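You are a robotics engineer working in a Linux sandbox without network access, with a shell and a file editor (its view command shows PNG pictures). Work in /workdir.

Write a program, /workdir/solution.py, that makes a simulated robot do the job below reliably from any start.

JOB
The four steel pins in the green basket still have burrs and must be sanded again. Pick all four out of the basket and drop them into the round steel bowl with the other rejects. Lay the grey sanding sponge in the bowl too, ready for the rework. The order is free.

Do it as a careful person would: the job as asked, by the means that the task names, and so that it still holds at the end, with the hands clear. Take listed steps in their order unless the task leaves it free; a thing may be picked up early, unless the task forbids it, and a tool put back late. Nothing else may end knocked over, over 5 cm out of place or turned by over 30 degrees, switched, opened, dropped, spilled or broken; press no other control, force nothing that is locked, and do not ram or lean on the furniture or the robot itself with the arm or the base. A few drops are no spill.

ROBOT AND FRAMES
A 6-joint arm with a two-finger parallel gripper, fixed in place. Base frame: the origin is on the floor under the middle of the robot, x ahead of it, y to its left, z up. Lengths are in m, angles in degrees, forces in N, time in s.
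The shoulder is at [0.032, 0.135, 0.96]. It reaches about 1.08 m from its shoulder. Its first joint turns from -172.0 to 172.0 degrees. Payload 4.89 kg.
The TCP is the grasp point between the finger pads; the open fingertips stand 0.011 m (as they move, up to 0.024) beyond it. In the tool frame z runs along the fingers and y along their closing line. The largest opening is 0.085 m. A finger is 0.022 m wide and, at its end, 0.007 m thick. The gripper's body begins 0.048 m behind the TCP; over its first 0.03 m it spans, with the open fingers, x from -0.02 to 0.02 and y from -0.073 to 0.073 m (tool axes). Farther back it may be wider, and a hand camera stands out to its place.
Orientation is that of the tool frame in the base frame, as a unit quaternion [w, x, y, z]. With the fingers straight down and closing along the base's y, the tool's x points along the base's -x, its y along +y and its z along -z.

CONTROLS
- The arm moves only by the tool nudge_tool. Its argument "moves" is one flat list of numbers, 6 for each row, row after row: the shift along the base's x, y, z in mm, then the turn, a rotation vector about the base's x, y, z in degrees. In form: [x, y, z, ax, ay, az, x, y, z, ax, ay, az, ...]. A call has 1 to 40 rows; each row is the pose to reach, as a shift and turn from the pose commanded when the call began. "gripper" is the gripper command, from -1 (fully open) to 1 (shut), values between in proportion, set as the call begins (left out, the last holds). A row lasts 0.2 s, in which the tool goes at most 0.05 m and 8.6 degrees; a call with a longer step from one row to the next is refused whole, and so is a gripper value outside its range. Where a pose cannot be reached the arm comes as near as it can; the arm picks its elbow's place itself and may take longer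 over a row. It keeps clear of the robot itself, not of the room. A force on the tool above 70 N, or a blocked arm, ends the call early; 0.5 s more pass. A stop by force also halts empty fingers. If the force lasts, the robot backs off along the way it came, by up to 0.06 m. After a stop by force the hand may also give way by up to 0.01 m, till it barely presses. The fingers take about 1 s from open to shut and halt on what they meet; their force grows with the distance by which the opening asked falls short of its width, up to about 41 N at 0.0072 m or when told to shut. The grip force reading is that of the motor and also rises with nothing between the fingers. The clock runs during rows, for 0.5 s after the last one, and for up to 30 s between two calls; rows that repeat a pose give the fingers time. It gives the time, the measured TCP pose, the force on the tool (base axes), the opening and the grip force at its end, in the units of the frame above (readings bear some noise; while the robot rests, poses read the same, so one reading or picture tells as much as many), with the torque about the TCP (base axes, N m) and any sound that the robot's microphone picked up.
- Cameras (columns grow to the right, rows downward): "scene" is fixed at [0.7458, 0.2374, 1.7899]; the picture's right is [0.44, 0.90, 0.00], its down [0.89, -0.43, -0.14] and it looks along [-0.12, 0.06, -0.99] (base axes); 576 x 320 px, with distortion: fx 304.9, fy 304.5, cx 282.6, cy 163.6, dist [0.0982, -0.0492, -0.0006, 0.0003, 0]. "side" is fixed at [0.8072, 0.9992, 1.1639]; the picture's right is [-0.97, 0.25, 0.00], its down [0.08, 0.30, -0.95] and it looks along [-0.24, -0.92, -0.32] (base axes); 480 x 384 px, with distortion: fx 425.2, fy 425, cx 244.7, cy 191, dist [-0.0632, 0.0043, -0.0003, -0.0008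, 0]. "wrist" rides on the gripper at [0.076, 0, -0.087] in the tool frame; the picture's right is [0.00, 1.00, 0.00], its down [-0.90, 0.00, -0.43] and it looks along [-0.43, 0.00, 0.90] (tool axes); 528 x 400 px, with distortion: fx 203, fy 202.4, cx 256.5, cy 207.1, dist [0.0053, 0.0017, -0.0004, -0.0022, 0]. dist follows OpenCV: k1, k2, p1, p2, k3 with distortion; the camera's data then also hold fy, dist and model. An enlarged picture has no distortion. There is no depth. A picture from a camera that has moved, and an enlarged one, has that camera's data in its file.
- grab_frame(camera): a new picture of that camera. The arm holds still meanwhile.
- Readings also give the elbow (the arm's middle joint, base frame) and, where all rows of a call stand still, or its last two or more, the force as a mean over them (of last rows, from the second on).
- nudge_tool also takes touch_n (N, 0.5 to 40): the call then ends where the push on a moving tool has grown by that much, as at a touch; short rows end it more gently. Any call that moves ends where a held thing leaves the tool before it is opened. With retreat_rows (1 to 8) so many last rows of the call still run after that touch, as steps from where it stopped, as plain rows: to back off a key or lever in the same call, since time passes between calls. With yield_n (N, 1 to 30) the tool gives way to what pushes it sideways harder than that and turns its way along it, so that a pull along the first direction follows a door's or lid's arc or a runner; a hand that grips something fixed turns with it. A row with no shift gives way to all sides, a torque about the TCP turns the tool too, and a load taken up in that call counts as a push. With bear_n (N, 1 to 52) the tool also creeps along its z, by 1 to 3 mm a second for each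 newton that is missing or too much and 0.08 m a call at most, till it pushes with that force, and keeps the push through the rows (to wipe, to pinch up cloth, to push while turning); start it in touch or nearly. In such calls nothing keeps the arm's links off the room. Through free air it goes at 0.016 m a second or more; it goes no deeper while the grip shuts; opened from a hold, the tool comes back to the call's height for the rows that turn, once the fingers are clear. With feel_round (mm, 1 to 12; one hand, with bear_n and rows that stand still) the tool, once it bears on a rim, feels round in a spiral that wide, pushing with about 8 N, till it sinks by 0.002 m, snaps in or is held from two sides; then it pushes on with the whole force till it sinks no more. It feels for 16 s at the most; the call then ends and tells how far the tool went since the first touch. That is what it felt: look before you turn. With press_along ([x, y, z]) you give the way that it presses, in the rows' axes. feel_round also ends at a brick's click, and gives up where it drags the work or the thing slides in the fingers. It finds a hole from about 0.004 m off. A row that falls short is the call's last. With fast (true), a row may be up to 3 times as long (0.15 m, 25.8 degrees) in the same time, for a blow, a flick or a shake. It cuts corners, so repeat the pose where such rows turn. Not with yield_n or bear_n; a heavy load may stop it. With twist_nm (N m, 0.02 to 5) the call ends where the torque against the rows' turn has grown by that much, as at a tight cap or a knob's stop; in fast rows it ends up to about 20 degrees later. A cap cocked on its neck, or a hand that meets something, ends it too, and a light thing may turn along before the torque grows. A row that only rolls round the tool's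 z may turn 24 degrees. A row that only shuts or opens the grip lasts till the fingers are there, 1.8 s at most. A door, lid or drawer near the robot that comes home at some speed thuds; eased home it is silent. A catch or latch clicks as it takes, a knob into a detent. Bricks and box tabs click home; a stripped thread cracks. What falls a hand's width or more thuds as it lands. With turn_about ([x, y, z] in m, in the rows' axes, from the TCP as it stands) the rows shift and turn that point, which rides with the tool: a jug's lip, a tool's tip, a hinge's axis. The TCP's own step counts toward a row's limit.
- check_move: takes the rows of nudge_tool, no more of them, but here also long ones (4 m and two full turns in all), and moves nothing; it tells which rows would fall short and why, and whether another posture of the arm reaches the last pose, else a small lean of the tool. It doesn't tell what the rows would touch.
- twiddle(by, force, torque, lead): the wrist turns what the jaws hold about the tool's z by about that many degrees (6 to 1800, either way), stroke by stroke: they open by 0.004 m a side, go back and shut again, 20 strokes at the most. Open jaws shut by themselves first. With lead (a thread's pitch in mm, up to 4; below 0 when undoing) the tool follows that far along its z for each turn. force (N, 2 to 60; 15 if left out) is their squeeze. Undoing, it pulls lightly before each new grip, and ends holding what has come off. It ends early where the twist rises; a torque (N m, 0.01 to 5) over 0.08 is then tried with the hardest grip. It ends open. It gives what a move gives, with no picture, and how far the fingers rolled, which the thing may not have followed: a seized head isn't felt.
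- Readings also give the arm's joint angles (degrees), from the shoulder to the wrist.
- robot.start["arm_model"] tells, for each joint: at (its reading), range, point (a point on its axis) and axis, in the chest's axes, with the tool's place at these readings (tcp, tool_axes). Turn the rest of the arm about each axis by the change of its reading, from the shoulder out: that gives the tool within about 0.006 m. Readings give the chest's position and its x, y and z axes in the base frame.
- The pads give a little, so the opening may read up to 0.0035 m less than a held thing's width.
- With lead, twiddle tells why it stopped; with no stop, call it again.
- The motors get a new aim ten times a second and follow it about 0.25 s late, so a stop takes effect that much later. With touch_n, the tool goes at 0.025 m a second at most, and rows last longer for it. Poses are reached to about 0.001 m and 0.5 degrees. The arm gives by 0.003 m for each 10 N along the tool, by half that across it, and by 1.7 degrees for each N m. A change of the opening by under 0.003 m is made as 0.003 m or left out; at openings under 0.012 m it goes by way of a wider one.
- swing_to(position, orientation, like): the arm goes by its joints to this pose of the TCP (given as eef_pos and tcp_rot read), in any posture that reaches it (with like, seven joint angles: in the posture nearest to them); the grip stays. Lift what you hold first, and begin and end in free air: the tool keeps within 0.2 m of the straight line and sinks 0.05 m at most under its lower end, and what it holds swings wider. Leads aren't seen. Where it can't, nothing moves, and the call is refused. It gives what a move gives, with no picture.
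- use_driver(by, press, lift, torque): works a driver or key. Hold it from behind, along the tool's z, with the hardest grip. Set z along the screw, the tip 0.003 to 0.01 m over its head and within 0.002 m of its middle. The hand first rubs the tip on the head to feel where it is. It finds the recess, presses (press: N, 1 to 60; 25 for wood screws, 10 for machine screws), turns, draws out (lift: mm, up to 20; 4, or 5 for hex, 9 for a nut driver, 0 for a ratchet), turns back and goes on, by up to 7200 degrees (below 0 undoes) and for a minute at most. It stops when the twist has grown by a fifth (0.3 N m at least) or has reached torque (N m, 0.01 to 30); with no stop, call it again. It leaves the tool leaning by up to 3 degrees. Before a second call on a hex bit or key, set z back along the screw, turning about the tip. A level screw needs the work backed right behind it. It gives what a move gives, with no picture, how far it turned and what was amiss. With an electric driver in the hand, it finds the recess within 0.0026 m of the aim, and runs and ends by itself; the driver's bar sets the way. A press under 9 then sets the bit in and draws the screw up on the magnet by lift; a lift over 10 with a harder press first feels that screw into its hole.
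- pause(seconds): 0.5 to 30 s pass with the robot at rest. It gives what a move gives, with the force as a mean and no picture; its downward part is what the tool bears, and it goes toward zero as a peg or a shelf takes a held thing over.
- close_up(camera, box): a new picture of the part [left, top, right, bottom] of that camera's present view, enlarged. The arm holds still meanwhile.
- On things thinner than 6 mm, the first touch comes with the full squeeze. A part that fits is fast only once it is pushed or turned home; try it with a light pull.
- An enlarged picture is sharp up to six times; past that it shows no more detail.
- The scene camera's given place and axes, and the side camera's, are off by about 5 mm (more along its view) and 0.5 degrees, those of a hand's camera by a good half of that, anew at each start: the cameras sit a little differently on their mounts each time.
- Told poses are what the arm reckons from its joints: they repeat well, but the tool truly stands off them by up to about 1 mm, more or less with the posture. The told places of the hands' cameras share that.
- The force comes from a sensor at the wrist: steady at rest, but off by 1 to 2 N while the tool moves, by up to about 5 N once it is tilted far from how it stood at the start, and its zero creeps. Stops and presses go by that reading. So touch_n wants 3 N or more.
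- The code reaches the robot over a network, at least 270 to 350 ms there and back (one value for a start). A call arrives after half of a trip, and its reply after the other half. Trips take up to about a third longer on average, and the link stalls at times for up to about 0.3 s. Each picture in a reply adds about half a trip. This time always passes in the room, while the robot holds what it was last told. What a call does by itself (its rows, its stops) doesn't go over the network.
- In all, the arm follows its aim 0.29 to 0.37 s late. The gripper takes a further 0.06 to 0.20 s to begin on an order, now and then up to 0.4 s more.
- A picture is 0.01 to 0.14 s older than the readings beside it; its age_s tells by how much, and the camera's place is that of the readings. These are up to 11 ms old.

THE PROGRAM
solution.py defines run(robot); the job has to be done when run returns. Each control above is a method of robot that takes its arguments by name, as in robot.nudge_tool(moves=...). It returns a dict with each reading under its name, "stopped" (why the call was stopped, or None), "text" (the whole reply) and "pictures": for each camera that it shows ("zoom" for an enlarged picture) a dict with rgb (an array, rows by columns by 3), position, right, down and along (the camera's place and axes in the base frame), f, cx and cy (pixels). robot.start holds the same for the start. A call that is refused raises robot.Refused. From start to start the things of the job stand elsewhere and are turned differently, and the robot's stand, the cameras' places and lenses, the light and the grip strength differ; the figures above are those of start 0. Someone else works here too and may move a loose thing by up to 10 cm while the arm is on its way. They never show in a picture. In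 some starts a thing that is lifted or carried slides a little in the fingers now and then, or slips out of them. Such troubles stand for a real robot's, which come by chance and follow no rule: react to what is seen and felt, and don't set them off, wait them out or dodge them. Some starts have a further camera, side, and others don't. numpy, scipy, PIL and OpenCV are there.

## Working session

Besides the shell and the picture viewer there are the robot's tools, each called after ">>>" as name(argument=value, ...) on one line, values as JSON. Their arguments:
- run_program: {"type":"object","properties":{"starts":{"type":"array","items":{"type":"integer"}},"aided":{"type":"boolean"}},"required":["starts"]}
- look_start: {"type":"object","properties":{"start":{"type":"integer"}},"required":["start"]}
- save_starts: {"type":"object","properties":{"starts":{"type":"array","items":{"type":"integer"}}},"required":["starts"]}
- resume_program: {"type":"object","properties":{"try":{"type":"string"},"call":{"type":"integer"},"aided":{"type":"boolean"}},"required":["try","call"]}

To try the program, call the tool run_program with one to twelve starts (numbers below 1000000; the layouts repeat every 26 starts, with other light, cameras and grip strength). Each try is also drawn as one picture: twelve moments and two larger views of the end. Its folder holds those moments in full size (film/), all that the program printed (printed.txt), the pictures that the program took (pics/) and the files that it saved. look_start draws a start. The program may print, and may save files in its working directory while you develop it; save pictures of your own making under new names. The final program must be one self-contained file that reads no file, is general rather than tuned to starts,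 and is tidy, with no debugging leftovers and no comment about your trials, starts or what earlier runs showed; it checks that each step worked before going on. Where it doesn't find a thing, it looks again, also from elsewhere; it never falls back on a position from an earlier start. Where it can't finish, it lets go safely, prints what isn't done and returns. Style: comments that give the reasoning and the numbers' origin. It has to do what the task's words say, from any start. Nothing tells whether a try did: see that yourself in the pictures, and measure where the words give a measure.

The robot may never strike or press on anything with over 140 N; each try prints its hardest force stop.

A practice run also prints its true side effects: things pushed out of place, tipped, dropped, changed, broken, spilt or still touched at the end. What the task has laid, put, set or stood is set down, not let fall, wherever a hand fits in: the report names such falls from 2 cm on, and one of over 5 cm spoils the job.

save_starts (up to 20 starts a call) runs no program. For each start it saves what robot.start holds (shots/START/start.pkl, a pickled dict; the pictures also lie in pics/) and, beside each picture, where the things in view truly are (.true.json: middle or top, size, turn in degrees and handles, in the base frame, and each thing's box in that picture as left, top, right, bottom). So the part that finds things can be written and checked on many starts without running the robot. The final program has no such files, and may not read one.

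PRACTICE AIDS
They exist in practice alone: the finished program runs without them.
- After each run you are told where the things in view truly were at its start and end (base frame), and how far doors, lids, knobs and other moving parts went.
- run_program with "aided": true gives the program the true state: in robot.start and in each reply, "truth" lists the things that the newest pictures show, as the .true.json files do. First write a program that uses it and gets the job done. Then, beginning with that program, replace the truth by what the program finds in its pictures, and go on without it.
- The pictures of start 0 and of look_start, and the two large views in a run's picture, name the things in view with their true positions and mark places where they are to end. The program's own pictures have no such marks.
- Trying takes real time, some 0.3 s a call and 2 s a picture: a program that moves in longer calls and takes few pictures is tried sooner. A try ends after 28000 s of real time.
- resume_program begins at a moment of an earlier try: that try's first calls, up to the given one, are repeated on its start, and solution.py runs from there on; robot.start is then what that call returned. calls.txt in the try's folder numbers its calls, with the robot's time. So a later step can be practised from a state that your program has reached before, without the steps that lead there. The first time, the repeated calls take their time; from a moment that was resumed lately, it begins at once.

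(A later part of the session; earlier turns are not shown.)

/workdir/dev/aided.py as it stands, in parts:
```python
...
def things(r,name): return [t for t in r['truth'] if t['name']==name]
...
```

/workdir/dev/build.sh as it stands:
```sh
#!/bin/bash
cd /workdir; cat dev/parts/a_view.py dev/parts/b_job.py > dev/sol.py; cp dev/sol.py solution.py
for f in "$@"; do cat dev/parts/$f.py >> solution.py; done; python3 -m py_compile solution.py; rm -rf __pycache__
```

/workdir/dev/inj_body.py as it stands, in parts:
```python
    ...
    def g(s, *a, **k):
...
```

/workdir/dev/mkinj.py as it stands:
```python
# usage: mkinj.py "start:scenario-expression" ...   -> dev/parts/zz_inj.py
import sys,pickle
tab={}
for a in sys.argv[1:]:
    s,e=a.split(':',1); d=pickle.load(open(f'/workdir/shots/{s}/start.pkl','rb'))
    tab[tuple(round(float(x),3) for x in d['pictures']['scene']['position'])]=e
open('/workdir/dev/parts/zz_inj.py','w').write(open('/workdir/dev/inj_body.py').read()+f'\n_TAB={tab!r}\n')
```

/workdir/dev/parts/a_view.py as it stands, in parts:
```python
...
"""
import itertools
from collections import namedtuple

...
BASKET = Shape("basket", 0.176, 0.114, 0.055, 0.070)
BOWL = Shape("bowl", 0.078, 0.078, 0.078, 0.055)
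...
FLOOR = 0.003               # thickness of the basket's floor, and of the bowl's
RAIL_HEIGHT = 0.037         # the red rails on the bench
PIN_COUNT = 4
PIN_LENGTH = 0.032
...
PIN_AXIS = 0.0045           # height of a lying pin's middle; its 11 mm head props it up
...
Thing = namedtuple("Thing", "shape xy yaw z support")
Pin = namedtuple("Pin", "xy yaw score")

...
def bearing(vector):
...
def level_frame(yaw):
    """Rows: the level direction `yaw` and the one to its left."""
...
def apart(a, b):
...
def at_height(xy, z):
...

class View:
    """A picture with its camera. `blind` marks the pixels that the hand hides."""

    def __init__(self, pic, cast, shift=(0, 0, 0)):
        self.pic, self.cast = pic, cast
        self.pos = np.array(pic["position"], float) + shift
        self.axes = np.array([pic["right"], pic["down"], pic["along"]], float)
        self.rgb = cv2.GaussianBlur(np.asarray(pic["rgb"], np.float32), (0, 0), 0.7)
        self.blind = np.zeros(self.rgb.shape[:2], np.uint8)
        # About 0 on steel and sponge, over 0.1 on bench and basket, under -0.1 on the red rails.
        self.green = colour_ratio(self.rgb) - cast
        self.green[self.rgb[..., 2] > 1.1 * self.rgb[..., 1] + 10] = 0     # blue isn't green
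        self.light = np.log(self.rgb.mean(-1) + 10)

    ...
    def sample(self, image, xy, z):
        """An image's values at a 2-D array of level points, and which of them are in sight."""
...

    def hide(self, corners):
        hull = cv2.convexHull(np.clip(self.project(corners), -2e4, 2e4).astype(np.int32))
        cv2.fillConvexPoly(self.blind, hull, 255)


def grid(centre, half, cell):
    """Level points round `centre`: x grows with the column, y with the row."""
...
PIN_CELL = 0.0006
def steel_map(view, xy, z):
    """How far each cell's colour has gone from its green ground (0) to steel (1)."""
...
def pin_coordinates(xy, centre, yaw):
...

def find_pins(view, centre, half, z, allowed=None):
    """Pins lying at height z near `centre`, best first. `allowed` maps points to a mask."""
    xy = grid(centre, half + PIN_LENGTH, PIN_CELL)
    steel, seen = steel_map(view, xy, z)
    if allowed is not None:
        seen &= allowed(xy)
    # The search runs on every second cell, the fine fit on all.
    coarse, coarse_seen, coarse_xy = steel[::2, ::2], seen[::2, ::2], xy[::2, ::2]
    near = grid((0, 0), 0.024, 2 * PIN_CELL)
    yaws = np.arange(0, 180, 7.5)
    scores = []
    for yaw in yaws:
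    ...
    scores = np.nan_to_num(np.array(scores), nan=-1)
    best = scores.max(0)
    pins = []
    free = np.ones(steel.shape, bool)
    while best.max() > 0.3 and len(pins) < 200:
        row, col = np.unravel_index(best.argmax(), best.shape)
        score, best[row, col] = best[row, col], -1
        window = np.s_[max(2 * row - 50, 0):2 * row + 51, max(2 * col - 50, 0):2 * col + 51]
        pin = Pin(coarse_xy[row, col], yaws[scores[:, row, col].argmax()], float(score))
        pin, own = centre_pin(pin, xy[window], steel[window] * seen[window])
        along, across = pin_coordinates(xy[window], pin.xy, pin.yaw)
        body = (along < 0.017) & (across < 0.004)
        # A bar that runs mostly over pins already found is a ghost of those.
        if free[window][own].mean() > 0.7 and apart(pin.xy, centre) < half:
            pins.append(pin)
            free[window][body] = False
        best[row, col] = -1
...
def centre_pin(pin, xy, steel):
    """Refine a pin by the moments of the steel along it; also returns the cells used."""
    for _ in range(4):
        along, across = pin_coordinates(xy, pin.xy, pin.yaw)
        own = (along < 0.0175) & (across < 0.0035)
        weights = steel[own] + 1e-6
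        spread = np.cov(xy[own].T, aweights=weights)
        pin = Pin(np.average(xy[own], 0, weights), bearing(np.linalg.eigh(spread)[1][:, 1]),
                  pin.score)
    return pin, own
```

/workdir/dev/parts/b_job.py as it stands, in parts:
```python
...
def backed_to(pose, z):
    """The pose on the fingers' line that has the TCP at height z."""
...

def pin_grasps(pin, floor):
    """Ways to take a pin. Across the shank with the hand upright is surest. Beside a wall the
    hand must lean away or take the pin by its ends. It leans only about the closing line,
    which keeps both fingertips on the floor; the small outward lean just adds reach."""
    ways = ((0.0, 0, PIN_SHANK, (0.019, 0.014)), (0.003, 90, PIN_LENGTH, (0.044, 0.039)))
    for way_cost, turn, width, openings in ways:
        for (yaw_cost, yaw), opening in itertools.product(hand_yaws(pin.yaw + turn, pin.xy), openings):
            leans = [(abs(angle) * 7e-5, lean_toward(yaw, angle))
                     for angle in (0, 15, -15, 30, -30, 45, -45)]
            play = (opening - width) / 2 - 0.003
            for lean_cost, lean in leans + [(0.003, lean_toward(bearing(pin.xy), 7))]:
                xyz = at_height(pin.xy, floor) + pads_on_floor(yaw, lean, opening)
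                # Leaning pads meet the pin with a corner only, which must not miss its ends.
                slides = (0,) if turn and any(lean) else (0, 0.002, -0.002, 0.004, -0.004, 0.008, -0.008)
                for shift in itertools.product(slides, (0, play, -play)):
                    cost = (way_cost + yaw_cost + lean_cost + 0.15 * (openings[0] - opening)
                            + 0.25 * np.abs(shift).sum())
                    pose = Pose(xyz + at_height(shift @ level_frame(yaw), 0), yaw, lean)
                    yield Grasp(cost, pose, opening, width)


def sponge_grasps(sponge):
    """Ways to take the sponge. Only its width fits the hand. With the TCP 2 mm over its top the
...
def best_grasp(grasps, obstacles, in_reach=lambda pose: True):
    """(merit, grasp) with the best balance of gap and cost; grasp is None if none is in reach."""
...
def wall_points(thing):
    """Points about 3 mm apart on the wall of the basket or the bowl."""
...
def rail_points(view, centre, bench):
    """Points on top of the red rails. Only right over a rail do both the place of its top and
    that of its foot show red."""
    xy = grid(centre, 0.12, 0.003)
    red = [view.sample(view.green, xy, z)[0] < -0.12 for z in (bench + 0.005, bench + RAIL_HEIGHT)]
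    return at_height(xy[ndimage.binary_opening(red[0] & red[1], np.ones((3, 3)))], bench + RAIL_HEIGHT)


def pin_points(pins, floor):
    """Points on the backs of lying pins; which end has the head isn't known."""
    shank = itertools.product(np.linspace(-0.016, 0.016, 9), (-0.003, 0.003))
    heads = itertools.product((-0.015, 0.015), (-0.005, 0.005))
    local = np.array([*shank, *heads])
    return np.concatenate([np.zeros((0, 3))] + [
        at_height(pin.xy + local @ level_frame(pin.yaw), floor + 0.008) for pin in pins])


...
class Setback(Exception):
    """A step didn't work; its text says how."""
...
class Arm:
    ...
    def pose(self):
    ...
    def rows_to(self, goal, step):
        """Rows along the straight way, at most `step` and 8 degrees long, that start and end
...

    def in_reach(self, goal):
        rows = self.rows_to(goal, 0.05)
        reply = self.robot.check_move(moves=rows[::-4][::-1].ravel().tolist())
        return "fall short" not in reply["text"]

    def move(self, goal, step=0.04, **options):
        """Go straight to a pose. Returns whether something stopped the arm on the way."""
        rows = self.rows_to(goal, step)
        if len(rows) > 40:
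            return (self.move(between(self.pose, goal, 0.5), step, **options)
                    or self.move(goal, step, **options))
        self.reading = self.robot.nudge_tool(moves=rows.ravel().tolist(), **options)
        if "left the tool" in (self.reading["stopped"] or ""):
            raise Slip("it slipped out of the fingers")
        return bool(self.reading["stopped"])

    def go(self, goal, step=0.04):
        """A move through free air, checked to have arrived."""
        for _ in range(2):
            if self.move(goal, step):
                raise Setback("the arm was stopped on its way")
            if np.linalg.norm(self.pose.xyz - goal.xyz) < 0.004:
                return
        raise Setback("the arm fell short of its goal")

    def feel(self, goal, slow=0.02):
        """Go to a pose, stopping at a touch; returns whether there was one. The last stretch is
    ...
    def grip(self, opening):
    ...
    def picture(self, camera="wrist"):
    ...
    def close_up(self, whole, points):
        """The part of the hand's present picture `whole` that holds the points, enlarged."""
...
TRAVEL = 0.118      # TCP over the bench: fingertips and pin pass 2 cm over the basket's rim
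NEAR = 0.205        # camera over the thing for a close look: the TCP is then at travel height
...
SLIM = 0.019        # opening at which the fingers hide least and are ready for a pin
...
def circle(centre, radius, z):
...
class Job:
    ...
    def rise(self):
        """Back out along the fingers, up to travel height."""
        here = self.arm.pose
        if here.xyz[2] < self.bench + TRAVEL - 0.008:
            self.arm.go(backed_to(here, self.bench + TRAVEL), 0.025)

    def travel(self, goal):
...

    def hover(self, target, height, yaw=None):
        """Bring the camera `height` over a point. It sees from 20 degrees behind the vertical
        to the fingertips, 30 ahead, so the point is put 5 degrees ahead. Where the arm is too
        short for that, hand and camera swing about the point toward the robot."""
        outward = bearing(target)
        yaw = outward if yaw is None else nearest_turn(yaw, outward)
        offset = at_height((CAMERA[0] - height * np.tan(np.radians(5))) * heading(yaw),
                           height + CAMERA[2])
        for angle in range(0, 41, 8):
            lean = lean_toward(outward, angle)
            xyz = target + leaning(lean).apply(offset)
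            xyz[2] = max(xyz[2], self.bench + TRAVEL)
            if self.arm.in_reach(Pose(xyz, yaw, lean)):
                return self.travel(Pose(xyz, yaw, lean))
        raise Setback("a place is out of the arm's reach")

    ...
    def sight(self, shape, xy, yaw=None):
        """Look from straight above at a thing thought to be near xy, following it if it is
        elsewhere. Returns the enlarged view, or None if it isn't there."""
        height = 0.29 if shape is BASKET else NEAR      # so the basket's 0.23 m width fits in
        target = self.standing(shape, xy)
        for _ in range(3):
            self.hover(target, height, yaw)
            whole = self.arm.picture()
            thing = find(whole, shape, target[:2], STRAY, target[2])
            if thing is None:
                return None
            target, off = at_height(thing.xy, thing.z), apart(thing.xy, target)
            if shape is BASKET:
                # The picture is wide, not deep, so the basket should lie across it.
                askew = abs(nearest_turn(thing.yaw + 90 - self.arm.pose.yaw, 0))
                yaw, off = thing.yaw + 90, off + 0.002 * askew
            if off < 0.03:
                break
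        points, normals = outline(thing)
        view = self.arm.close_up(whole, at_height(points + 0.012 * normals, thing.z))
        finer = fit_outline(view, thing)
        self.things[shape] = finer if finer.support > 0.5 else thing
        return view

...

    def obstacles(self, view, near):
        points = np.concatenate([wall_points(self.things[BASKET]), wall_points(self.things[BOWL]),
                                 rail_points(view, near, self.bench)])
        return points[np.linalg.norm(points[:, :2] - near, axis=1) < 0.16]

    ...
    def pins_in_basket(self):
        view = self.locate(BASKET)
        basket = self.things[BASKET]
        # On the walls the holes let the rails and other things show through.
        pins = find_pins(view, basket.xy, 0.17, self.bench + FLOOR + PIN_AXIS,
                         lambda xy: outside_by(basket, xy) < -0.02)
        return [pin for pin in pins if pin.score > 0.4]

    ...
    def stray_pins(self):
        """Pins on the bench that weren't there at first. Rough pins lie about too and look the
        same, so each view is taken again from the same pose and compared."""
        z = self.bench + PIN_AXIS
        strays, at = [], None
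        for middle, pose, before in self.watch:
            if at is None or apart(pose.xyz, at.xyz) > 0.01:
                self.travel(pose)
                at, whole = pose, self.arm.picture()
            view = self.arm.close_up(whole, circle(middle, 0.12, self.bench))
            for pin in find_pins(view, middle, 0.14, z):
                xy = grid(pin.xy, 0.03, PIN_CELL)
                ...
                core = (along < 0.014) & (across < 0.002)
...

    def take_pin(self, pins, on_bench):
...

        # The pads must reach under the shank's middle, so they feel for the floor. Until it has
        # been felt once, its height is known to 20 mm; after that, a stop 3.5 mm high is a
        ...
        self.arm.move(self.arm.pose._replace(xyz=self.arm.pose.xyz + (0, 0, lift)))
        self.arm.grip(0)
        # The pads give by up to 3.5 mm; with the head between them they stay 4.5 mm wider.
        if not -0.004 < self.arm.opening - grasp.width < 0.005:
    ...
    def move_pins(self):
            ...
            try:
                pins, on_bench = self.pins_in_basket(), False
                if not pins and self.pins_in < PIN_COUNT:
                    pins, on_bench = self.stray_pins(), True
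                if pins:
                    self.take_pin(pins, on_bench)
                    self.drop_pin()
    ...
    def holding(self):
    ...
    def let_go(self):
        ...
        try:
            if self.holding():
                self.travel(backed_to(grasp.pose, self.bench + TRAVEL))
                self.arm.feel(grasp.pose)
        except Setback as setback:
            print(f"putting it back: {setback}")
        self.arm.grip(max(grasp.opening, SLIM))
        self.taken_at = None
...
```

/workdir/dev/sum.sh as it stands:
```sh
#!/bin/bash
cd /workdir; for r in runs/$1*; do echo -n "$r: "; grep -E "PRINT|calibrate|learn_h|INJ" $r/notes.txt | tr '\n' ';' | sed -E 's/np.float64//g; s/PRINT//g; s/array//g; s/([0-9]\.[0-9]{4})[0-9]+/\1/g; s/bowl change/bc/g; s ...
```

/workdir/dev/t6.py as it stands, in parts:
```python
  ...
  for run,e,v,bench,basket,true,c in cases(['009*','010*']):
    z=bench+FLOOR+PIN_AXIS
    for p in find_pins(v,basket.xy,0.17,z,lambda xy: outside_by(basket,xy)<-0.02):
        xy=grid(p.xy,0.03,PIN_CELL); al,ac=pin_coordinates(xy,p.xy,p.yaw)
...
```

```bash
cd /workdir; f(){ grep -v "best_grasp False" $1 | sed 's/np.float64//g; s/array//g' | cut -c1-190; }; f runs/012_start0/notes.txt | grep -B17 -A8 -m1 "fell short"; echo; f runs/012_start4/notes.txt | grep -B14 -A14 -m1 "didn't close"; echo; f runs/012_start2/notes.txt | grep -B22 -m1 "no longer"; grep "best_grasp (" runs/012_start[135]/notes.txt | sed 's/np.float64//g; s/array//g' | grep -v "(0.003), (0.0)\|0.085"
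```

```text
137 209.3 6 {} [0.7246, 0.1717, 0.8987] [0.0, 0.6, -0.7] 0.0445 0.0  []
138 211.0 4 {} [0.725, 0.1728, 0.8985] [0.2, 0.9, 0.0] 0.0445 0.1  []
PRINT bowl change 543
142 215.5 12 {} [0.6861, 0.4531, 1.0529] [0.3, 0.3, 0.8] 0.0445 0.0  []
   find ('basket', (([0.6543, 0.4917]), 40, (0.8466), (0.87)))
   find_pins [0.6801 0.433 ]66/0.82 n=1
146 222.1 18 {} [0.7041, 0.4854, 0.9067] [0.0, 0.1, 0.2] 0.0445 0.2  []
   find_pins [0.6816 0.4342]67/0.86 n=1
   best_grasp ((-0.0008), (0.0034), ([0.6814, 0.442 , 0.8094]), 67, ([-27.669 ,  11.5943]), 0.019)
152 226.2 7 {} [0.6998, 0.4875, 0.8991] [-0.8, 1.0, -1.3] 0.0445 0.1  []
153 227.7 1 {'gripper': 0.5529411764705883} [0.6998, 0.4873, 0.8992] [-1.0, 0.9, -1.0] 0.0184 0.0  []
154 233.0 22 {'touch_n': 5} [0.6826, 0.4457, 0.8156] [-1.4, 2.2, 0.0] 0.0184 0.0  []
155 235.4 9 {'touch_n': 3} [0.6814, 0.442, 0.8091] [-1.5, 1.5, 0.1] 0.0184 0.0 stopped in row 8: the force on the tool changed by as much as was aske []
156 237.1 4 {} [0.6813, 0.4422, 0.81] [-1.1, 1.5, -0.5] 0.0184 0.1  []
157 238.6 1 {'gripper': 1.0} [0.6813, 0.4421, 0.8114] [-1.0, 1.6, -1.0] 0.0067 40.0  []
158 240.6 8 {} [0.6952, 0.4776, 0.8799] [-1.0, 1.1, -0.4] 0.0067 39.0  []
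159 241.9 4 {} [0.6951, 0.4791, 0.8843] [-2.0, 1.2, -1.0] 0.0067 39.9  []
PRINT pin: the arm fell short of its goal
161 245.5 4 {} [0.6943, 0.4796, 0.8876] [-1.8, 0.8, -0.5] 0.0067 39.6  []
162 246.9 4 {} [0.6944, 0.4798, 0.8898] [-1.1, 1.7, -0.2] 0.0067 40.4  []
PRINT putting it back: the arm fell short of its goal
163 248.1 1 {'gripper': 0.5529411764705883} [0.6944, 0.4798, 0.8898] [-1.2, 1.6, -0.4] 0.0189 0.1  []
165 249.7 4 {} [0.6948, 0.4806, 0.8929] [-1.2, 1.4, -0.2] 0.0189 0.0  []
166 251.2 4 {} [0.6937, 0.4817, 0.897] [-1.1, 1.9, 0.2] 0.0189 0.1  []
167 256.4 22 {} [0.6869, 0.4534, 1.0538] [0.0, 0.2, -0.4] 0.0189 0.2  []
   find ('basket', (([0.6544, 0.4917]), 40, (0.8466), (0.87)))

   find_pins [0.8442 0.2188]109/0.92 [0.8595 0.2745]83/0.88 [0.8647 0.3266]177/0.86 [0.8768 0.2902]54/0.76 [0.8951 0.2018]53/0.72 [0.7074 0.3395]-139/0.71 n=39
   find_pins [0.7199 0.2801]177/0.62 [0.7126 0.2365]146/0.62 [0.5419 0.3047]132/0.60 [0.7021 0.335 ]-140/0.56 [0.7125 0.2466]96/0.53 [0.7541 0.1651]-166/0.50 n=26
   find_pins [0.8833 0.3948]138/0.93 [0.8523 0.5438]49/0.92 [0.8313 0.5227]-138/0.82 [0.708  0.3405]-141/0.73 [0.865  0.5216]88/0.60 [0.9043 0.4073]110/0.55 n=25
   find_pins [0.707 0.339]-139/0.70 [0.5419 0.3049]132/0.66 [0.6495 0.283 ]65/0.57 [0.6715 0.313 ]-137/0.47 [0.569  0.2764]135/0.46 [0.7009 0.3261]-178/0.37 n=12
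162 251.3 8 {} [0.7559, 0.3736, 0.9038] [-0.3, -0.7, 1.5] 0.0188 0.0  []
   find_pins [0.7074 0.3413]-144/0.99 [0.6864 0.3043]-152/0.54 [0.7345 0.3164]180/0.53 [0.7043 0.2985]113/0.38 [0.7129 0.3009]97/0.38 [0.6959 0.2947]121/0.37 n=8
   best_grasp ((-0.0014), (0.004), ([0.7055, 0.344 , 0.8037]), -54, ([-12.0974,  -8.8686]), 0.044)
171 258.8 16 {} [0.6903, 0.3647, 0.8992] [0.5, 0.9, 0.6] 0.0188 0.0  []
172 260.4 1 {'gripper': -0.0352941176470587} [0.6903, 0.3647, 0.8992] [0.8, 0.8, 0.5] 0.0439 0.0  []
173 265.8 22 {'touch_n': 5} [0.7044, 0.3461, 0.8112] [-0.2, 0.0, 1.9] 0.0439 0.0  []
174 268.1 9 {'touch_n': 3} [0.7057, 0.344, 0.8041] [0.5, 1.0, 1.7] 0.0439 0.1 stopped in row 7: the force on the tool changed by as much as was aske []
175 269.9 4 {} [0.7056, 0.3439, 0.8064] [0.4, 0.8, 1.7] 0.0439 0.1  []
176 271.5 1 {'gripper': 1.0} [0.706, 0.3454, 0.8123] [1.1, -0.1, 3.1] 0.0017 20.2 stopped in row 1: the force on the tool passed its limit at 70 N (the  []
177 273.3 1 {'gripper': -0.0352941176470587} [0.7059, 0.3457, 0.8114] [-0.3, -0.1, 1.8] 0.0439 0.0  []
PRINT pin: the fingers didn't close on one pin
179 276.0 7 {} [0.692, 0.365, 0.8988] [0.5, 0.9, 0.6] 0.0439 0.0  []
180 282.6 28 {} [0.6233, 0.6034, 1.0545] [1.5, -0.4, 1.6] 0.0439 0.1  []
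   find ('basket', (([0.6561, 0.5644]), 39, (0.8478), (0.88)))
   find_pins  n=0
183 288.1 15 {} [0.7119, 0.5027, 1.0586] [0.2, -0.5, 0.6] 0.0439 0.0  []
   find_pins [0.6972 0.3331]-143/1.00 [0.8432 0.218 ]109/0.90 [0.8582 0.275 ]84/0.89 [0.8649 0.3269]-179/0.73 [0.8668 0.2136]87/0.70 [0.8913 0.3425]170/0.69 n=49
   find_pins [0.6973 0.3332]-143/1.00 [0.6684 0.2648]53/0.49 [0.7455 0.2975]174/0.48 [0.7011 0.2898]-158/0.47 [0.7393 0.2547]116/0.45 [0.7506 0.2865]79/0.44 n=16
   find_pins [0.8829 0.3941]136/0.93 [0.8727 0.4338]135/0.56 [0.8683 0.5112]128/0.56 [0.8575 0.4542]118/0.55 [0.9095 0.4078]163/0.50 [0.7345 0.4639]-136/0.49 n=23
   find_pins [0.6972 0.3331]-143/1.00 [0.5956 0.3447]-138/0.59 [0.6403 0.3855]-137/0.46 [0.7179 0.4304]128/0.45 [0.7038 0.4345]-137/0.40 [0.7182 0.4149]-137/0.36 n=8
189 295.6 6 {} [0.7384, 0.3831, 1.0573] [0.2, 0.0, 0.7] 0.0439 0.0  []
   find_pins [0.6977 0.3327]-141/1.00 [0.8441 0.2181]110/0.90 [0.8592 0.2751]84/0.89 [0.8657 0.3267]179/0.71 [0.7628 0.1447]-160/0.69 [0.8983 0.3496]133/0.67 n=50
   find_pins [0.6985 0.3331]-142/0.92 [0.5593 0.2877]125/0.75 [0.7275 0.1403]178/0.57 [0.6791 0.2959]-142/0.49 [0.6504 0.252 ]75/0.49 [0.7091 0.3115]-162/0.47 n=28
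   find_pins [0.8558 0.4433]115/0.90 [0.8776 0.3996]129/0.80 [0.7575 0.3115]165/0.48 [0.6764 0.4195]-136/0.44 [0.7066 0.3392]46/0.42 [0.8112 0.5037]-139/0.41 n=13
   find_pins [0.6979 0.3326]-142/0.99 [0.5593 0.2879]125/0.79 [0.6766 0.4201]-136/0.42 [0.6759 0.4068]117/0.37 [0.6855 0.4153]118/0.36 [0.669  0.4001]127/0.35 n=9

136 224.4 4 {} [0.6902, 0.2087, 0.8991] [0.8, 0.3, 0.0] 0.0188 0.0  []
PRINT bowl change 280
140 230.4 18 {} [0.5869, 0.5675, 1.0532] [0.4, 0.0, 0.1] 0.0188 0.0  []
   find ('basket', (([0.62  , 0.5283]), 39, (0.8472), (0.88)))
   find_pins  n=0
143 236.2 15 {} [0.6757, 0.4687, 1.0592] [0.4, 0.2, 0.1] 0.0188 0.1  []
   find_pins [0.8078 0.1832]110/0.90 [0.8224 0.2408]84/0.90 [0.8288 0.2923]-179/0.75 [0.8313 0.1802]87/0.70 [0.8615 0.3147]133/0.69 [0.7684 0.2371]66/0.63 n=54
   find_pins [0.7031 0.2194]119/0.50 [0.7022 0.2622]-179/0.49 [0.6405 0.2374]45/0.49 [0.7205 0.25  ]60/0.44 [0.6857 0.2491]127/0.43 [0.6844 0.1624]156/0.43 n=15
   find_pins [0.8472 0.3592]136/0.92 [0.6669 0.3696]-136/0.69 [0.8218 0.4191]115/0.56 [0.8358 0.4001]136/0.52 [0.6957 0.4252]-136/0.51 [0.8112 0.4373]98/0.46 n=19
   find_pins [0.5609 0.31  ]-137/0.69 [0.6666 0.3684]-141/0.65 [0.5909 0.3373]-137/0.62 [0.6137 0.3582]-138/0.53 [0.6753 0.3888]118/0.41 [0.681  0.3944]127/0.41 n=7
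149 244.3 6 {} [0.7041, 0.3442, 1.0582] [0.4, 0.5, 0.4] 0.0188 0.1  []
   find_pins [0.8087 0.1832]110/0.90 [0.8236 0.2406]84/0.88 [0.8291 0.2919]179/0.75 [0.8641 0.3152]134/0.71 [0.8328 0.1798]87/0.68 [0.7267 0.1101]-161/0.66 n=51
   find_pins [0.5307 0.2454]124/0.77 [0.6905 0.1063]176/0.53 [0.6665 0.2741]-158/0.52 [0.6443 0.2613]-142/0.49 [0.6154 0.2171]75/0.49 [0.683  0.0924]145/0.46 n=22
   find_pins [0.8213 0.4044]117/0.75 [0.8389 0.3672]125/0.54 [0.7204 0.2771]166/0.50 [0.6416 0.385 ]-136/0.42 [0.6369 0.3679]109/0.42 [0.6526 0.3805]118/0.42 n=11
   find_pins [0.5305 0.2454]124/0.77 [0.6444 0.3739]119/0.40 [0.6436 0.3868]-137/0.40 [0.6529 0.3808]118/0.40 [0.6324 0.3631]118/0.38 [0.6617 0.3884]127/0.37 n=9
155 252.1 7 {} [0.7371, 0.2013, 1.0589] [0.5, 0.6, 0.4] 0.0188 0.0  []
   find_pins [0.8089 0.1838]109/0.91 [0.8239 0.2397]83/0.87 [0.8443 0.2589]48/0.80 [0.8599 0.1672]53/0.72 [0.8325 0.2909]173/0.72 [0.8501 0.1782]68/0.70 n=36
   find_pins [0.5159 0.2599]132/0.63 [0.6764 0.2002]145/0.63 [0.6843 0.243 ]177/0.58 [0.6711 0.214 ]73/0.54 [0.6487 0.2869]-148/0.51 [0.7152 0.1282]-168/0.50 n=21
   find_pins [0.8178 0.5095]46/0.94 [0.6619 0.3951]51/0.93 [0.8475 0.36  ]138/0.93 [0.7996 0.4913]-136/0.77 [0.8251 0.4898]65/0.63 [0.8649 0.3767]107/0.57 n=28
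   find_pins [0.6589 0.3919]53/0.97 [0.5156 0.2603]132/0.63 [0.6187 0.2565]58/0.58 [0.6491 0.287 ]-148/0.51 [0.6283 0.2606]106/0.36 [0.5247 0.2394]-161/0.34 n=8
162 260.6 10 {} [0.6983, 0.4409, 0.9032] [0.2, -0.3, 0.4] 0.0188 0.1  []
   find_pins [0.664  0.3704]-141/0.67 [0.6824 0.386 ]-138/0.44 [0.6797 0.3912]172/0.38 [0.6554 0.3694]81/0.32 n=4
PRINT pin: the pin is no longer where it was seen
runs/012_start1/notes.txt:   best_grasp ((0.0022), (0.0008), ([0.6358, 0.5557, 0.807 ]), 53, ([ 0., -0.]), 0.019)
runs/012_start1/notes.txt:   best_grasp ((-0.0057), (0.005), ([0.6207, 0.5181, 0.8042]), 117, ([0., 0.]), 0.044)
runs/012_start3/notes.txt:   best_grasp ((0.0022), (0.0008), ([0.7073, 0.5561, 0.8073]), 53, ([ 0., -0.]), 0.019)
runs/012_start3/notes.txt:   best_grasp ((0.0012), (0.0018), ([0.7384, 0.4042, 0.8066]), 36, ([-8.7484, 12.1847]), 0.014)
runs/012_start5/notes.txt:   best_grasp ((0.002), (0.001), ([0.7026, 0.2957, 0.8058]), -25, ([ -6.2372, -13.6418]), 0.019)
```

```bash
cd /workdir; cat > dev/ed.py <<'EOF'
class Ed:
    def __init__(s,p): s.p='/workdir/dev/parts/'+p; s.s=open(s.p).read()
    def rep(s,a,b):
        assert s.s.count(a)==1,(s.s.count(a),a); s.s=s.s.replace(a,b)
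    def between(s,a,b,new):
        i=s.s.index(a); j=s.s.index(b,i); s.s=s.s[:i]+new+s.s[j:]
    def save(s): open(s.p,'w').write(s.s)
EOF
python3 - <<'EOF'
import sys; sys.path.insert(0,'dev')
from ed import Ed
e=Ed('a_view.py')
e.rep("import itertools\n","import contextlib\nimport itertools\n")
e.rep("RAIL_HEIGHT = 0.037 ","RAIL_HEIGHT = 0.034 ")
e.rep('Pin = namedtuple("Pin", "xy yaw score")','# A lying pin: its middle, its direction, the z of what it lies on, and how clearly it shows.\nPin = namedtuple("Pin", "xy yaw floor score")')
e.rep('''def find_pins(view, centre, half, z, allowed=None):
    """Pins lying at height z near `centre`, best first. `allowed` maps points to a mask."""
    xy = grid(centre, half + PIN_LENGTH, PIN_CELL)
    steel, seen = steel_map(view, xy, z)''','''def find_pins(view, centre, half, floor, allowed=None):
    """Pins lying on a floor of that height near `centre`. `allowed` maps points to a mask."""
    xy = grid(centre, half + PIN_LENGTH, PIN_CELL)
    steel, seen = steel_map(view, xy, floor + PIN_AXIS)''')
e.rep("yaws[scores[:, row, col].argmax()], float(score))","yaws[scores[:, row, col].argmax()], floor, float(score))")
e.rep('''        pin = Pin(np.average(xy[own], 0, weights), bearing(np.linalg.eigh(spread)[1][:, 1]),
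                  pin.score)''','''        pin = pin._replace(xy=np.average(xy[own], 0, weights),
                           yaw=bearing(np.linalg.eigh(spread)[1][:, 1]))''')
e.rep('''    def hide(self, corners):''','''    def along_ray(self, xy, z, to_z):
        """Where something that shows at xy, taken to be at height z, is if it is at `to_z`."""
        return self.pos[:2] + (xy - self.pos[:2]) * (self.pos[2] - to_z) / (self.pos[2] - z)

    def hide(self, corners):''')
e.rep('''class View:''','''RED = -0.12     # colour ratio under which a pixel belongs to a rail


class View:''')
e.rep("        # About 0 on steel and sponge, over 0.1 on bench and basket, under -0.1 on the red rails.","        # About 0 on steel and sponge, over 0.1 on bench and basket.")
e.save()
e=Ed('b_job.py')
e.rep("def pin_grasps(pin, floor):","def pin_grasps(pin):")
e.rep("at_height(pin.xy, floor) + pads","at_height(pin.xy, pin.floor) + pads")
e.rep("def pin_points(pins, floor):","def pin_points(pins):")
e.rep("level_frame(pin.yaw), floor + 0.008)","level_frame(pin.yaw), pin.floor + 0.008)")
e.rep("[0] < -0.12 for z","[0] < RED for z")
e.rep("    def go(self, goal, step=0.04):","    def go(self, goal, step=0.04, within=0.004):")
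e.rep("goal.xyz) < 0.004:","goal.xyz) < within:")
e.rep("self.arm.go(backed_to(here, self.bench + TRAVEL), 0.025)","self.arm.go(backed_to(here, self.bench + TRAVEL), 0.025, within=0.02)")
e.rep('''    def hover(self, target''','''    def can_grasp_at(self, pose):
        """Whether the arm has length to spare for a grasp: at full stretch it only creeps."""
        return self.arm.in_reach(pose, backed_to(pose, self.bench + TRAVEL + 0.03))

    def hover(self, target''')
e.between("    def in_reach(self, goal):","    def move(self","""    def in_reach(self, *goals):
        for goal in goals:
            rows = self.rows_to(goal, 0.05)[::-4][::-1]
            if "fall short" in self.robot.check_move(moves=rows.ravel().tolist())["text"]:
                return False
        return True

""")
e.rep('''    def obstacles(self, view, near):
        points = np.concatenate([wall_points(self.things[BASKET]), wall_points(self.things[BOWL]),
                                 rail_points(view, near, self.bench)])
        return points[np.linalg.norm(points[:, :2] - near, axis=1) < 0.16]''','''    def obstacles(self, view, near, floor):
        points = np.concatenate([wall_points(self.things[BASKET]), wall_points(self.things[BOWL]),
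                                 rail_points(view, near, self.bench)])
        return points[(np.linalg.norm(points[:, :2] - near, axis=1) < 0.16) & (points[:, 2] > floor)]''')
e.rep("0.17, self.bench + FLOOR + PIN_AXIS,","0.17, self.bench + FLOOR,")
e.between("            for pin in find_pins(view, middle, 0.14, z):","        # The pads must reach",'''            for pin in find_pins(view, middle, 0.14, self.bench):
                xy = grid(pin.xy, 0.03, PIN_CELL)
                along, across = pin_coordinates(xy, pin.xy, pin.yaw)
                core = (along < 0.014) & (across < 0.002)
                steel, seen = steel_map(before, xy, z)
                gain = (steel_map(view, xy, z)[0] - steel)[core].mean()
                if before.sample(before.green, xy, z)[0][core].mean() < RED:     # it lies on a rail
                    pin = pin._replace(xy=view.along_ray(pin.xy, z, z + RAIL_HEIGHT),
                                       floor=self.bench + RAIL_HEIGHT)
                if seen[core].all() and gain > 0.4:
                    strays.append(pin._replace(score=pin.score * gain))
        return sorted(strays, key=lambda pin: -pin.score)[:1]

    def plan_pin_grasp(self, pins):
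        """Look closely at the pin that lies freest, and choose how to take it."""
        walls = wall_points(self.things[BASKET])

        def ease(pin):
            others = pin_points([p for p in pins if p is not pin])
            upright = [g for g in pin_grasps(pin) if g.cost < 0.001]
            near = walls[np.linalg.norm(walls[:, :2] - pin.xy, axis=1) < 0.1]
            return best_grasp(upright, np.concatenate([near, others]))[0]

        wanted = max(pins, key=ease)
        z = wanted.floor + PIN_AXIS
        self.hover(at_height(wanted.xy, z), NEAR, wanted.yaw)
        whole = self.arm.picture()
        view = self.arm.close_up(whole, circle(wanted.xy, 0.055, z))
        pins = [pin for pin in find_pins(view, wanted.xy, 0.05, wanted.floor) if pin.score > 0.4]
        pin = min(pins, key=lambda p: apart(p.xy, wanted.xy), default=None)
        if pin is None or apart(pin.xy, wanted.xy) > 0.008:
            raise Setback("the pin is no longer where it was seen")
        obstacles = np.concatenate([self.obstacles(whole, pin.xy, pin.floor),
                                    pin_points([p for p in pins if p is not pin])])
        grasp = best_grasp(pin_grasps(pin), obstacles, self.can_grasp_at)[1]
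        if grasp is None:
            raise Setback("the pin is out of the arm's reach")
        return grasp

    def take_pin(self, grasp):
''')
e.rep("        self.arm.grip(0)\n","        self.arm.grip(grasp.width - 0.0075)     # the least shortfall that gives the full force\n")
e.rep('''                pins, on_bench = self.pins_in_basket(), False
                if not pins and self.pins_in < PIN_COUNT:
                    pins, on_bench = self.stray_pins(), True
                if pins:
                    self.take_pin(pins, on_bench)''','''                pins = self.pins_in_basket()
                if not pins and self.pins_in < PIN_COUNT:
                    pins = self.stray_pins()
                if pins:
                    self.take_pin(self.plan_pin_grasp(pins))''')
e.rep('''        whole = self.arm.picture()
        grasp = best_grasp(sponge_grasps(sponge), self.obstacles(whole, sponge.xy), self.arm.in_reach)[1]''','''        obstacles = self.obstacles(self.arm.picture(), sponge.xy, self.bench)
        grasp = best_grasp(sponge_grasps(sponge), obstacles, self.can_grasp_at)[1]''')
e.between("        try:\n            if self.holding():","        self.arm.grip(max(grasp.opening, SLIM))",'''        if self.holding():
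            with contextlib.suppress(Setback):      # failing that, it is set down right here
                self.travel(backed_to(grasp.pose, self.bench + TRAVEL))
            with contextlib.suppress(Setback):
                self.arm.feel(backed_to(self.arm.pose, grasp.pose.xyz[2]))
''')
e.save()
EOF
sed -i 's/z=bench+FLOOR+PIN_AXIS/z=bench+FLOOR+PIN_AXIS; fl=bench+FLOOR/; s/0.17,z,lambda/0.17,fl,lambda/' dev/t6.py
python3 dev/mkinj.py "0:slip('pin',1,0.15)" "2:slip('pin',3,0.45)" "4:slip('pin',1,0.68)" "6:slip('pin',4,0.33)" "7:slip('sponge',1,0.35)" "8:slip('sponge',1,0.7)" && dev/build.sh z_log zz_inj
```

```text
(no output)
```

>>> run_program(starts=[0,2,4,6,7,8], aided=true)

```text
start 0: the program ran to its end; ended at 310 s after 207 calls; force stops 0; side effects: none; picture: runs/013_start0/film.png
truly, at the start (base frame, m): finished pin middle [0.674, 0.448, 0.787], turned 53.0 degrees; steel bowl middle [0.725, 0.173, 0.809], turned -45.0 degrees; finished pin middle [0.674, 0.48, 0.787], turned -104.0 degrees; finished pin middle [0.633, 0.506, 0.787], turned 30.0 degrees; finished pin middle [0.648, 0.531, 0.787], turned -47.0 degrees; sanding sponge middle [0.903, 0.023, 0.793]; rejected pin middle [0.713, 0.165, 0.788], turned -37.0 degrees; rejected pin middle [0.726, 0.172, 0.788], turned 140.0 degrees; rejected pin middle [0.735, 0.183, 0.788], turned -51.0 degrees; green basket middle [0.655, 0.493, 0.817], turned -51.0 degrees
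truly, at the end (base frame, m): finished pin middle [0.733, 0.146, 0.788], turned 109.0 degrees; steel bowl middle [0.725, 0.173, 0.809], turned -45.0 degrees; finished pin middle [0.719, 0.165, 0.795], turned -160.0 degrees; finished pin middle [0.722, 0.186, 0.793], turned 4.0 degrees; finished pin middle [0.723, 0.178, 0.794], turned 9.0 degrees; sanding sponge middle [0.726, 0.173, 0.813]; rough pin middle [0.806, 0.206, 0.784], turned -111.0 degrees; rough pin middle [0.843, 0.149, 0.784], turned 107.0 degrees; rough pin middle [0.859, 0.141, 0.788], turned -108.0 degrees; rough pin middle [0.859, 0.205, 0.784], turned 81.0 degrees; rough pin middle [0.865, 0.178, 0.784], turned 36.0 degrees; rough pin middle [0.87, 0.158, 0.784], turned 13.0 degrees; rough pin middle [0.868, 0.135, 0.784], turned -101.0 degrees; rough pin middle [0.874, 0.19, 0.793], turned 75.0 degrees; rough pin middle [0.882, 0.163, 0.795], turned -120.0 degrees; rough pin middle [0.877, 0.176, 0.784], turned 45.0 degrees
INJECTED: slip('pin',1,0.15)
pin: injected
done: the pins and the sponge are in the bowl

start 2: the program ran to its end; ended at 706 s after 480 calls; force stops 0; side effects: none; picture: runs/013_start2/film.png
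truly, at the start (base frame, m): finished pin middle [0.639, 0.484, 0.787], turned 53.0 degrees; steel bowl middle [0.689, 0.209, 0.809], turned -45.0 degrees; finished pin middle [0.639, 0.515, 0.787], turned -104.0 degrees; finished pin middle [0.597, 0.541, 0.787], turned 30.0 degrees; finished pin middle [0.612, 0.566, 0.787], turned -47.0 degrees; sanding sponge middle [0.868, 0.059, 0.793]; on-off key middle [0.261, 0.642, 0.817], slid to -0.0 (shut 0.0, open 0.002); tare key middle [0.231, 0.663, 0.817], slid to -0.0 (shut 0.0, open 0.002); green basket middle [0.62, 0.528, 0.817], turned -50.0 degrees; parts scale middle [0.251, 0.728, 0.802], turned -35.0 degrees
truly, at the end (base frame, m): finished pin middle [0.689, 0.206, 0.794], turned 18.0 degrees; steel bowl middle [0.689, 0.209, 0.809], turned -45.0 degrees; finished pin middle [0.688, 0.216, 0.794], turned -162.0 degrees; finished pin middle [0.692, 0.182, 0.788], turned 68.0 degrees; finished pin middle [0.646, 0.405, 0.857], turned -18.0 degrees; sanding sponge middle [0.69, 0.209, 0.813]; rough pin middle [0.771, 0.241, 0.784], turned -111.0 degrees; rough pin middle [0.808, 0.185, 0.784], turned 107.0 degrees; rough pin middle [0.823, 0.177, 0.788], turned -108.0 degrees; rough pin middle [0.823, 0.241, 0.784], turned 81.0 degrees; rough pin middle [0.83, 0.214, 0.784], turned 36.0 degrees; rough pin middle [0.833, 0.171, 0.784], turned -101.0 degrees; rough pin middle [0.834, 0.193, 0.784], turned 13.0 degrees; rough pin middle [0.839, 0.226, 0.793], turned 75.0 degrees; rough pin middle [0.846, 0.198, 0.795], turned -120.0 degrees; rough pin middle [0.841, 0.211, 0.784], turned 45.0 degrees
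truly, parts that move: on-off key slides from 0 (shut) to 2 (open) mm: -0 at the start, -0 to -0 on the way, -0 at the end; tare key slides from 0 (shut) to 2 (open) mm: -0 at the start, -0 to -0 on the way, -0 at the end
INJECTED: slip('pin',3,0.45)
pin: injected
pin: the pin is no longer where it was seen
pin: the pin is no longer where it was seen
pin: the pin is no longer where it was seen
pin: the pin is no longer where it was seen
pin: the pin is no longer where it was seen
pin: the pin is no longer where it was seen
pin: the pin is no longer where it was seen
pin: the pin is no longer where it was seen
pin: the pin is no longer where it was seen
pin: the pin is no longer where it was seen
pin: the pin is no longer where it was seen
pin: the pin is no longer where it was seen
not done: 1 of the 4 pins didn't reach the bowl

start 4: the program ran to its end; ended at 766 s after 558 calls; force stops 0; side effects: none; picture: runs/013_start4/film.png
truly, at the start (base frame, m): finished pin middle [0.674, 0.519, 0.787], turned 53.0 degrees; steel bowl middle [0.725, 0.244, 0.809], turned -45.0 degrees; finished pin middle [0.674, 0.55, 0.787], turned -104.0 degrees; finished pin middle [0.633, 0.576, 0.787], turned 30.0 degrees; finished pin middle [0.648, 0.601, 0.787], turned -47.0 degrees; sanding sponge middle [0.903, 0.094, 0.793]; rejected pin middle [0.713, 0.236, 0.788], turned -37.0 degrees; rejected pin middle [0.726, 0.243, 0.788], turned 140.0 degrees; rejected pin middle [0.735, 0.254, 0.788], turned -51.0 degrees; green basket middle [0.655, 0.564, 0.817], turned -51.0 degrees; rough pin middle [0.806, 0.276, 0.784], turned -111.0 degrees
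truly, at the end (base frame, m): finished pin middle [0.727, 0.242, 0.795], turned 16.0 degrees; steel bowl middle [0.725, 0.244, 0.809], turned -45.0 degrees; finished pin middle [0.714, 0.275, 0.788], turned 53.0 degrees; finished pin middle [0.72, 0.248, 0.794], turned 10.0 degrees; finished pin middle [0.718, 0.256, 0.792], turned 3.0 degrees; sanding sponge middle [0.725, 0.244, 0.813]; rough pin middle [0.806, 0.276, 0.784], turned -111.0 degrees; rough pin middle [0.843, 0.22, 0.784], turned 107.0 degrees; rough pin middle [0.859, 0.212, 0.788], turned -108.0 degrees; rough pin middle [0.868, 0.206, 0.784], turned -101.0 degrees; rough pin middle [0.865, 0.249, 0.784], turned 36.0 degrees; rough pin middle [0.859, 0.276, 0.784], turned 81.0 degrees; rough pin middle [0.87, 0.228, 0.784], turned 13.0 degrees; rough pin middle [0.874, 0.261, 0.793], turned 75.0 degrees; rough pin middle [0.882, 0.233, 0.795], turned -120.0 degrees; rough pin middle [0.877, 0.246, 0.784], turned 45.0 degrees
truly, parts that move: on-off key slides from 0 (shut) to 2 (open) mm: -0 at the start, -0 to -0 on the way, -0 at the end
INJECTED: slip('pin',1,0.68)
pin: injected
pin: the fingers didn't close on one pin
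pin: the fingers didn't close on one pin
pin: the fingers didn't close on one pin
pin: it slipped out of the fingers
pin: the pin is no longer where it was seen
pin: the pin is no longer where it was seen
pin: the pin is no longer where it was seen
pin: the pin is no longer where it was seen
pin: the pin is no longer where it was seen
pin: the pin is no longer where it was seen
pin: the pin is no longer where it was seen
pin: the pin is no longer where it was seen
done: the pins and the sponge are in the bowl

start 6: the program ran to its end; ended at 339 s after 219 calls; force stops 0; side effects: none; picture: runs/013_start6/film.png
truly, at the start (base frame, m): finished pin middle [0.639, 0.554, 0.787], turned 53.0 degrees; steel bowl middle [0.689, 0.279, 0.809], turned -45.0 degrees; finished pin middle [0.639, 0.586, 0.787], turned -104.0 degrees; finished pin middle [0.598, 0.612, 0.787], turned 30.0 degrees; finished pin middle [0.612, 0.637, 0.787], turned -47.0 degrees; sanding sponge middle [0.868, 0.129, 0.793]; on-off key middle [0.262, 0.712, 0.817], slid to -0.0 (shut 0.0, open 0.002); tare key middle [0.231, 0.733, 0.817], slid to -0.0 (shut 0.0, open 0.002); parts scale middle [0.251, 0.798, 0.802], turned -35.0 degrees
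truly, at the end (base frame, m): finished pin middle [0.658, 0.263, 0.788], turned -69.0 degrees; steel bowl middle [0.689, 0.279, 0.809], turned -45.0 degrees; finished pin middle [0.684, 0.293, 0.791], turned -171.0 degrees; finished pin middle [0.688, 0.281, 0.795], turned 20.0 degrees; finished pin middle [0.693, 0.273, 0.795], turned -167.0 degrees; sanding sponge middle [0.69, 0.28, 0.814]; rough pin middle [0.771, 0.312, 0.784], turned -111.0 degrees; rough pin middle [0.808, 0.255, 0.784], turned 107.0 degrees; rough pin middle [0.823, 0.248, 0.788], turned -108.0 degrees; rough pin middle [0.833, 0.241, 0.784], turned -101.0 degrees; rough pin middle [0.83, 0.285, 0.784], turned 36.0 degrees; rough pin middle [0.834, 0.264, 0.784], turned 13.0 degrees; rough pin middle [0.823, 0.311, 0.784], turned 81.0 degrees; rough pin middle [0.839, 0.296, 0.793], turned 75.0 degrees; rough pin middle [0.847, 0.269, 0.795], turned -120.0 degrees; rough pin middle [0.841, 0.282, 0.784], turned 45.0 degrees
truly, parts that move: on-off key slides from 0 (shut) to 2 (open) mm: -0 at the start, -0 to -0 on the way, -0 at the end; tare key slides from 0 (shut) to 2 (open) mm: -0 at the start, -0 to -0 on the way, -0 at the end
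INJECTED: slip('pin',4,0.33)
pin: injected
done: the pins and the sponge are in the bowl

start 7: the program ran to its end; ended at 317 s after 192 calls; force stops 0; side effects: none; picture: runs/013_start7/film.png
truly, at the start (base frame, m): finished pin middle [0.639, 0.483, 0.787], turned 53.0 degrees; steel bowl middle [0.689, 0.209, 0.809], turned -45.0 degrees; finished pin middle [0.639, 0.515, 0.787], turned -104.0 degrees; finished pin middle [0.598, 0.541, 0.787], turned 30.0 degrees; finished pin middle [0.612, 0.566, 0.787], turned -47.0 degrees; sanding sponge middle [0.868, 0.059, 0.793]; rejected pin middle [0.677, 0.201, 0.788], turned -37.0 degrees; rejected pin middle [0.691, 0.207, 0.788], turned 140.0 degrees; rejected pin middle [0.699, 0.218, 0.788], turned -51.0 degrees; rough pin middle [0.771, 0.241, 0.784], turned -111.0 degrees; rough pin middle [0.808, 0.185, 0.784], turned 107.0 degrees; rough pin middle [0.823, 0.177, 0.788], turned -108.0 degrees; rough pin middle [0.823, 0.241, 0.784], turned 81.0 degrees; rough pin middle [0.83, 0.214, 0.784], turned 36.0 degrees; rough pin middle [0.839, 0.226, 0.793], turned 75.0 degrees; green basket middle [0.62, 0.528, 0.817], turned -51.0 degrees
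truly, at the end (base frame, m): finished pin middle [0.683, 0.214, 0.794], turned 2.0 degrees; steel bowl middle [0.689, 0.209, 0.809], turned -45.0 degrees; finished pin middle [0.688, 0.221, 0.791], turned 178.0 degrees; finished pin middle [0.684, 0.227, 0.793], turned -1.0 degrees; finished pin middle [0.692, 0.207, 0.795], turned 8.0 degrees; sanding sponge middle [0.69, 0.209, 0.814]; rough pin middle [0.771, 0.241, 0.784], turned -111.0 degrees; rough pin middle [0.808, 0.185, 0.784], turned 107.0 degrees; rough pin middle [0.823, 0.177, 0.788], turned -108.0 degrees; rough pin middle [0.823, 0.241, 0.784], turned 81.0 degrees; rough pin middle [0.83, 0.214, 0.784], turned 36.0 degrees; rough pin middle [0.833, 0.171, 0.784], turned -101.0 degrees; rough pin middle [0.834, 0.193, 0.784], turned 13.0 degrees; rough pin middle [0.839, 0.226, 0.793], turned 75.0 degrees; rough pin middle [0.847, 0.198, 0.795], turned -121.0 degrees; rough pin middle [0.841, 0.211, 0.784], turned 45.0 degrees
INJECTED: slip('sponge',1,0.35)
sponge: injected
done: the pins and the sponge are in the bowl

start 8: the program ran to its end; ended at 539 s after 369 calls; force stops 0; side effects: none; picture: runs/013_start8/film.png
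truly, at the start (base frame, m): finished pin middle [0.71, 0.554, 0.787], turned 53.0 degrees; steel bowl middle [0.76, 0.279, 0.809], turned -45.0 degrees; finished pin middle [0.71, 0.586, 0.787], turned -104.0 degrees; finished pin middle [0.668, 0.612, 0.787], turned 30.0 degrees; finished pin middle [0.683, 0.637, 0.787], turned -47.0 degrees; sanding sponge middle [0.938, 0.129, 0.793]; rejected pin middle [0.748, 0.271, 0.788], turned -37.0 degrees; rejected pin middle [0.761, 0.278, 0.788], turned 140.0 degrees; rejected pin middle [0.77, 0.289, 0.788], turned -51.0 degrees
truly, at the end (base frame, m): steel bowl middle [0.759, 0.278, 0.809], turned -43.0 degrees; finished pin middle [0.787, 0.288, 0.788], turned -54.0 degrees; sanding sponge middle [0.764, 0.246, 0.83]; rejected pin middle [0.794, 0.294, 0.788], turned -58.0 degrees; rough pin middle [0.842, 0.312, 0.784], turned -111.0 degrees; rough pin middle [0.878, 0.255, 0.784], turned 107.0 degrees; rough pin middle [0.894, 0.248, 0.788], turned -108.0 degrees; rough pin middle [0.904, 0.241, 0.784], turned -101.0 degrees
truly, parts that move: on-off key slides from 0 (shut) to 2 (open) mm: -0 at the start, -0 to -0 on the way, -0 at the end; tare key slides from 0 (shut) to 2 (open) mm: -0 at the start, -0 to -0 on the way, -0 at the end
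INJECTED: slip('sponge',1,0.7)
sponge: injected
sponge: a finger met something beside the sponge
sponge: the sponge wasn't found
sponge: the sponge is no longer where it was seen
sponge: the sponge is no longer where it was seen
sponge: the sponge is no longer where it was seen
not done: the sponge isn't in the bowl
```

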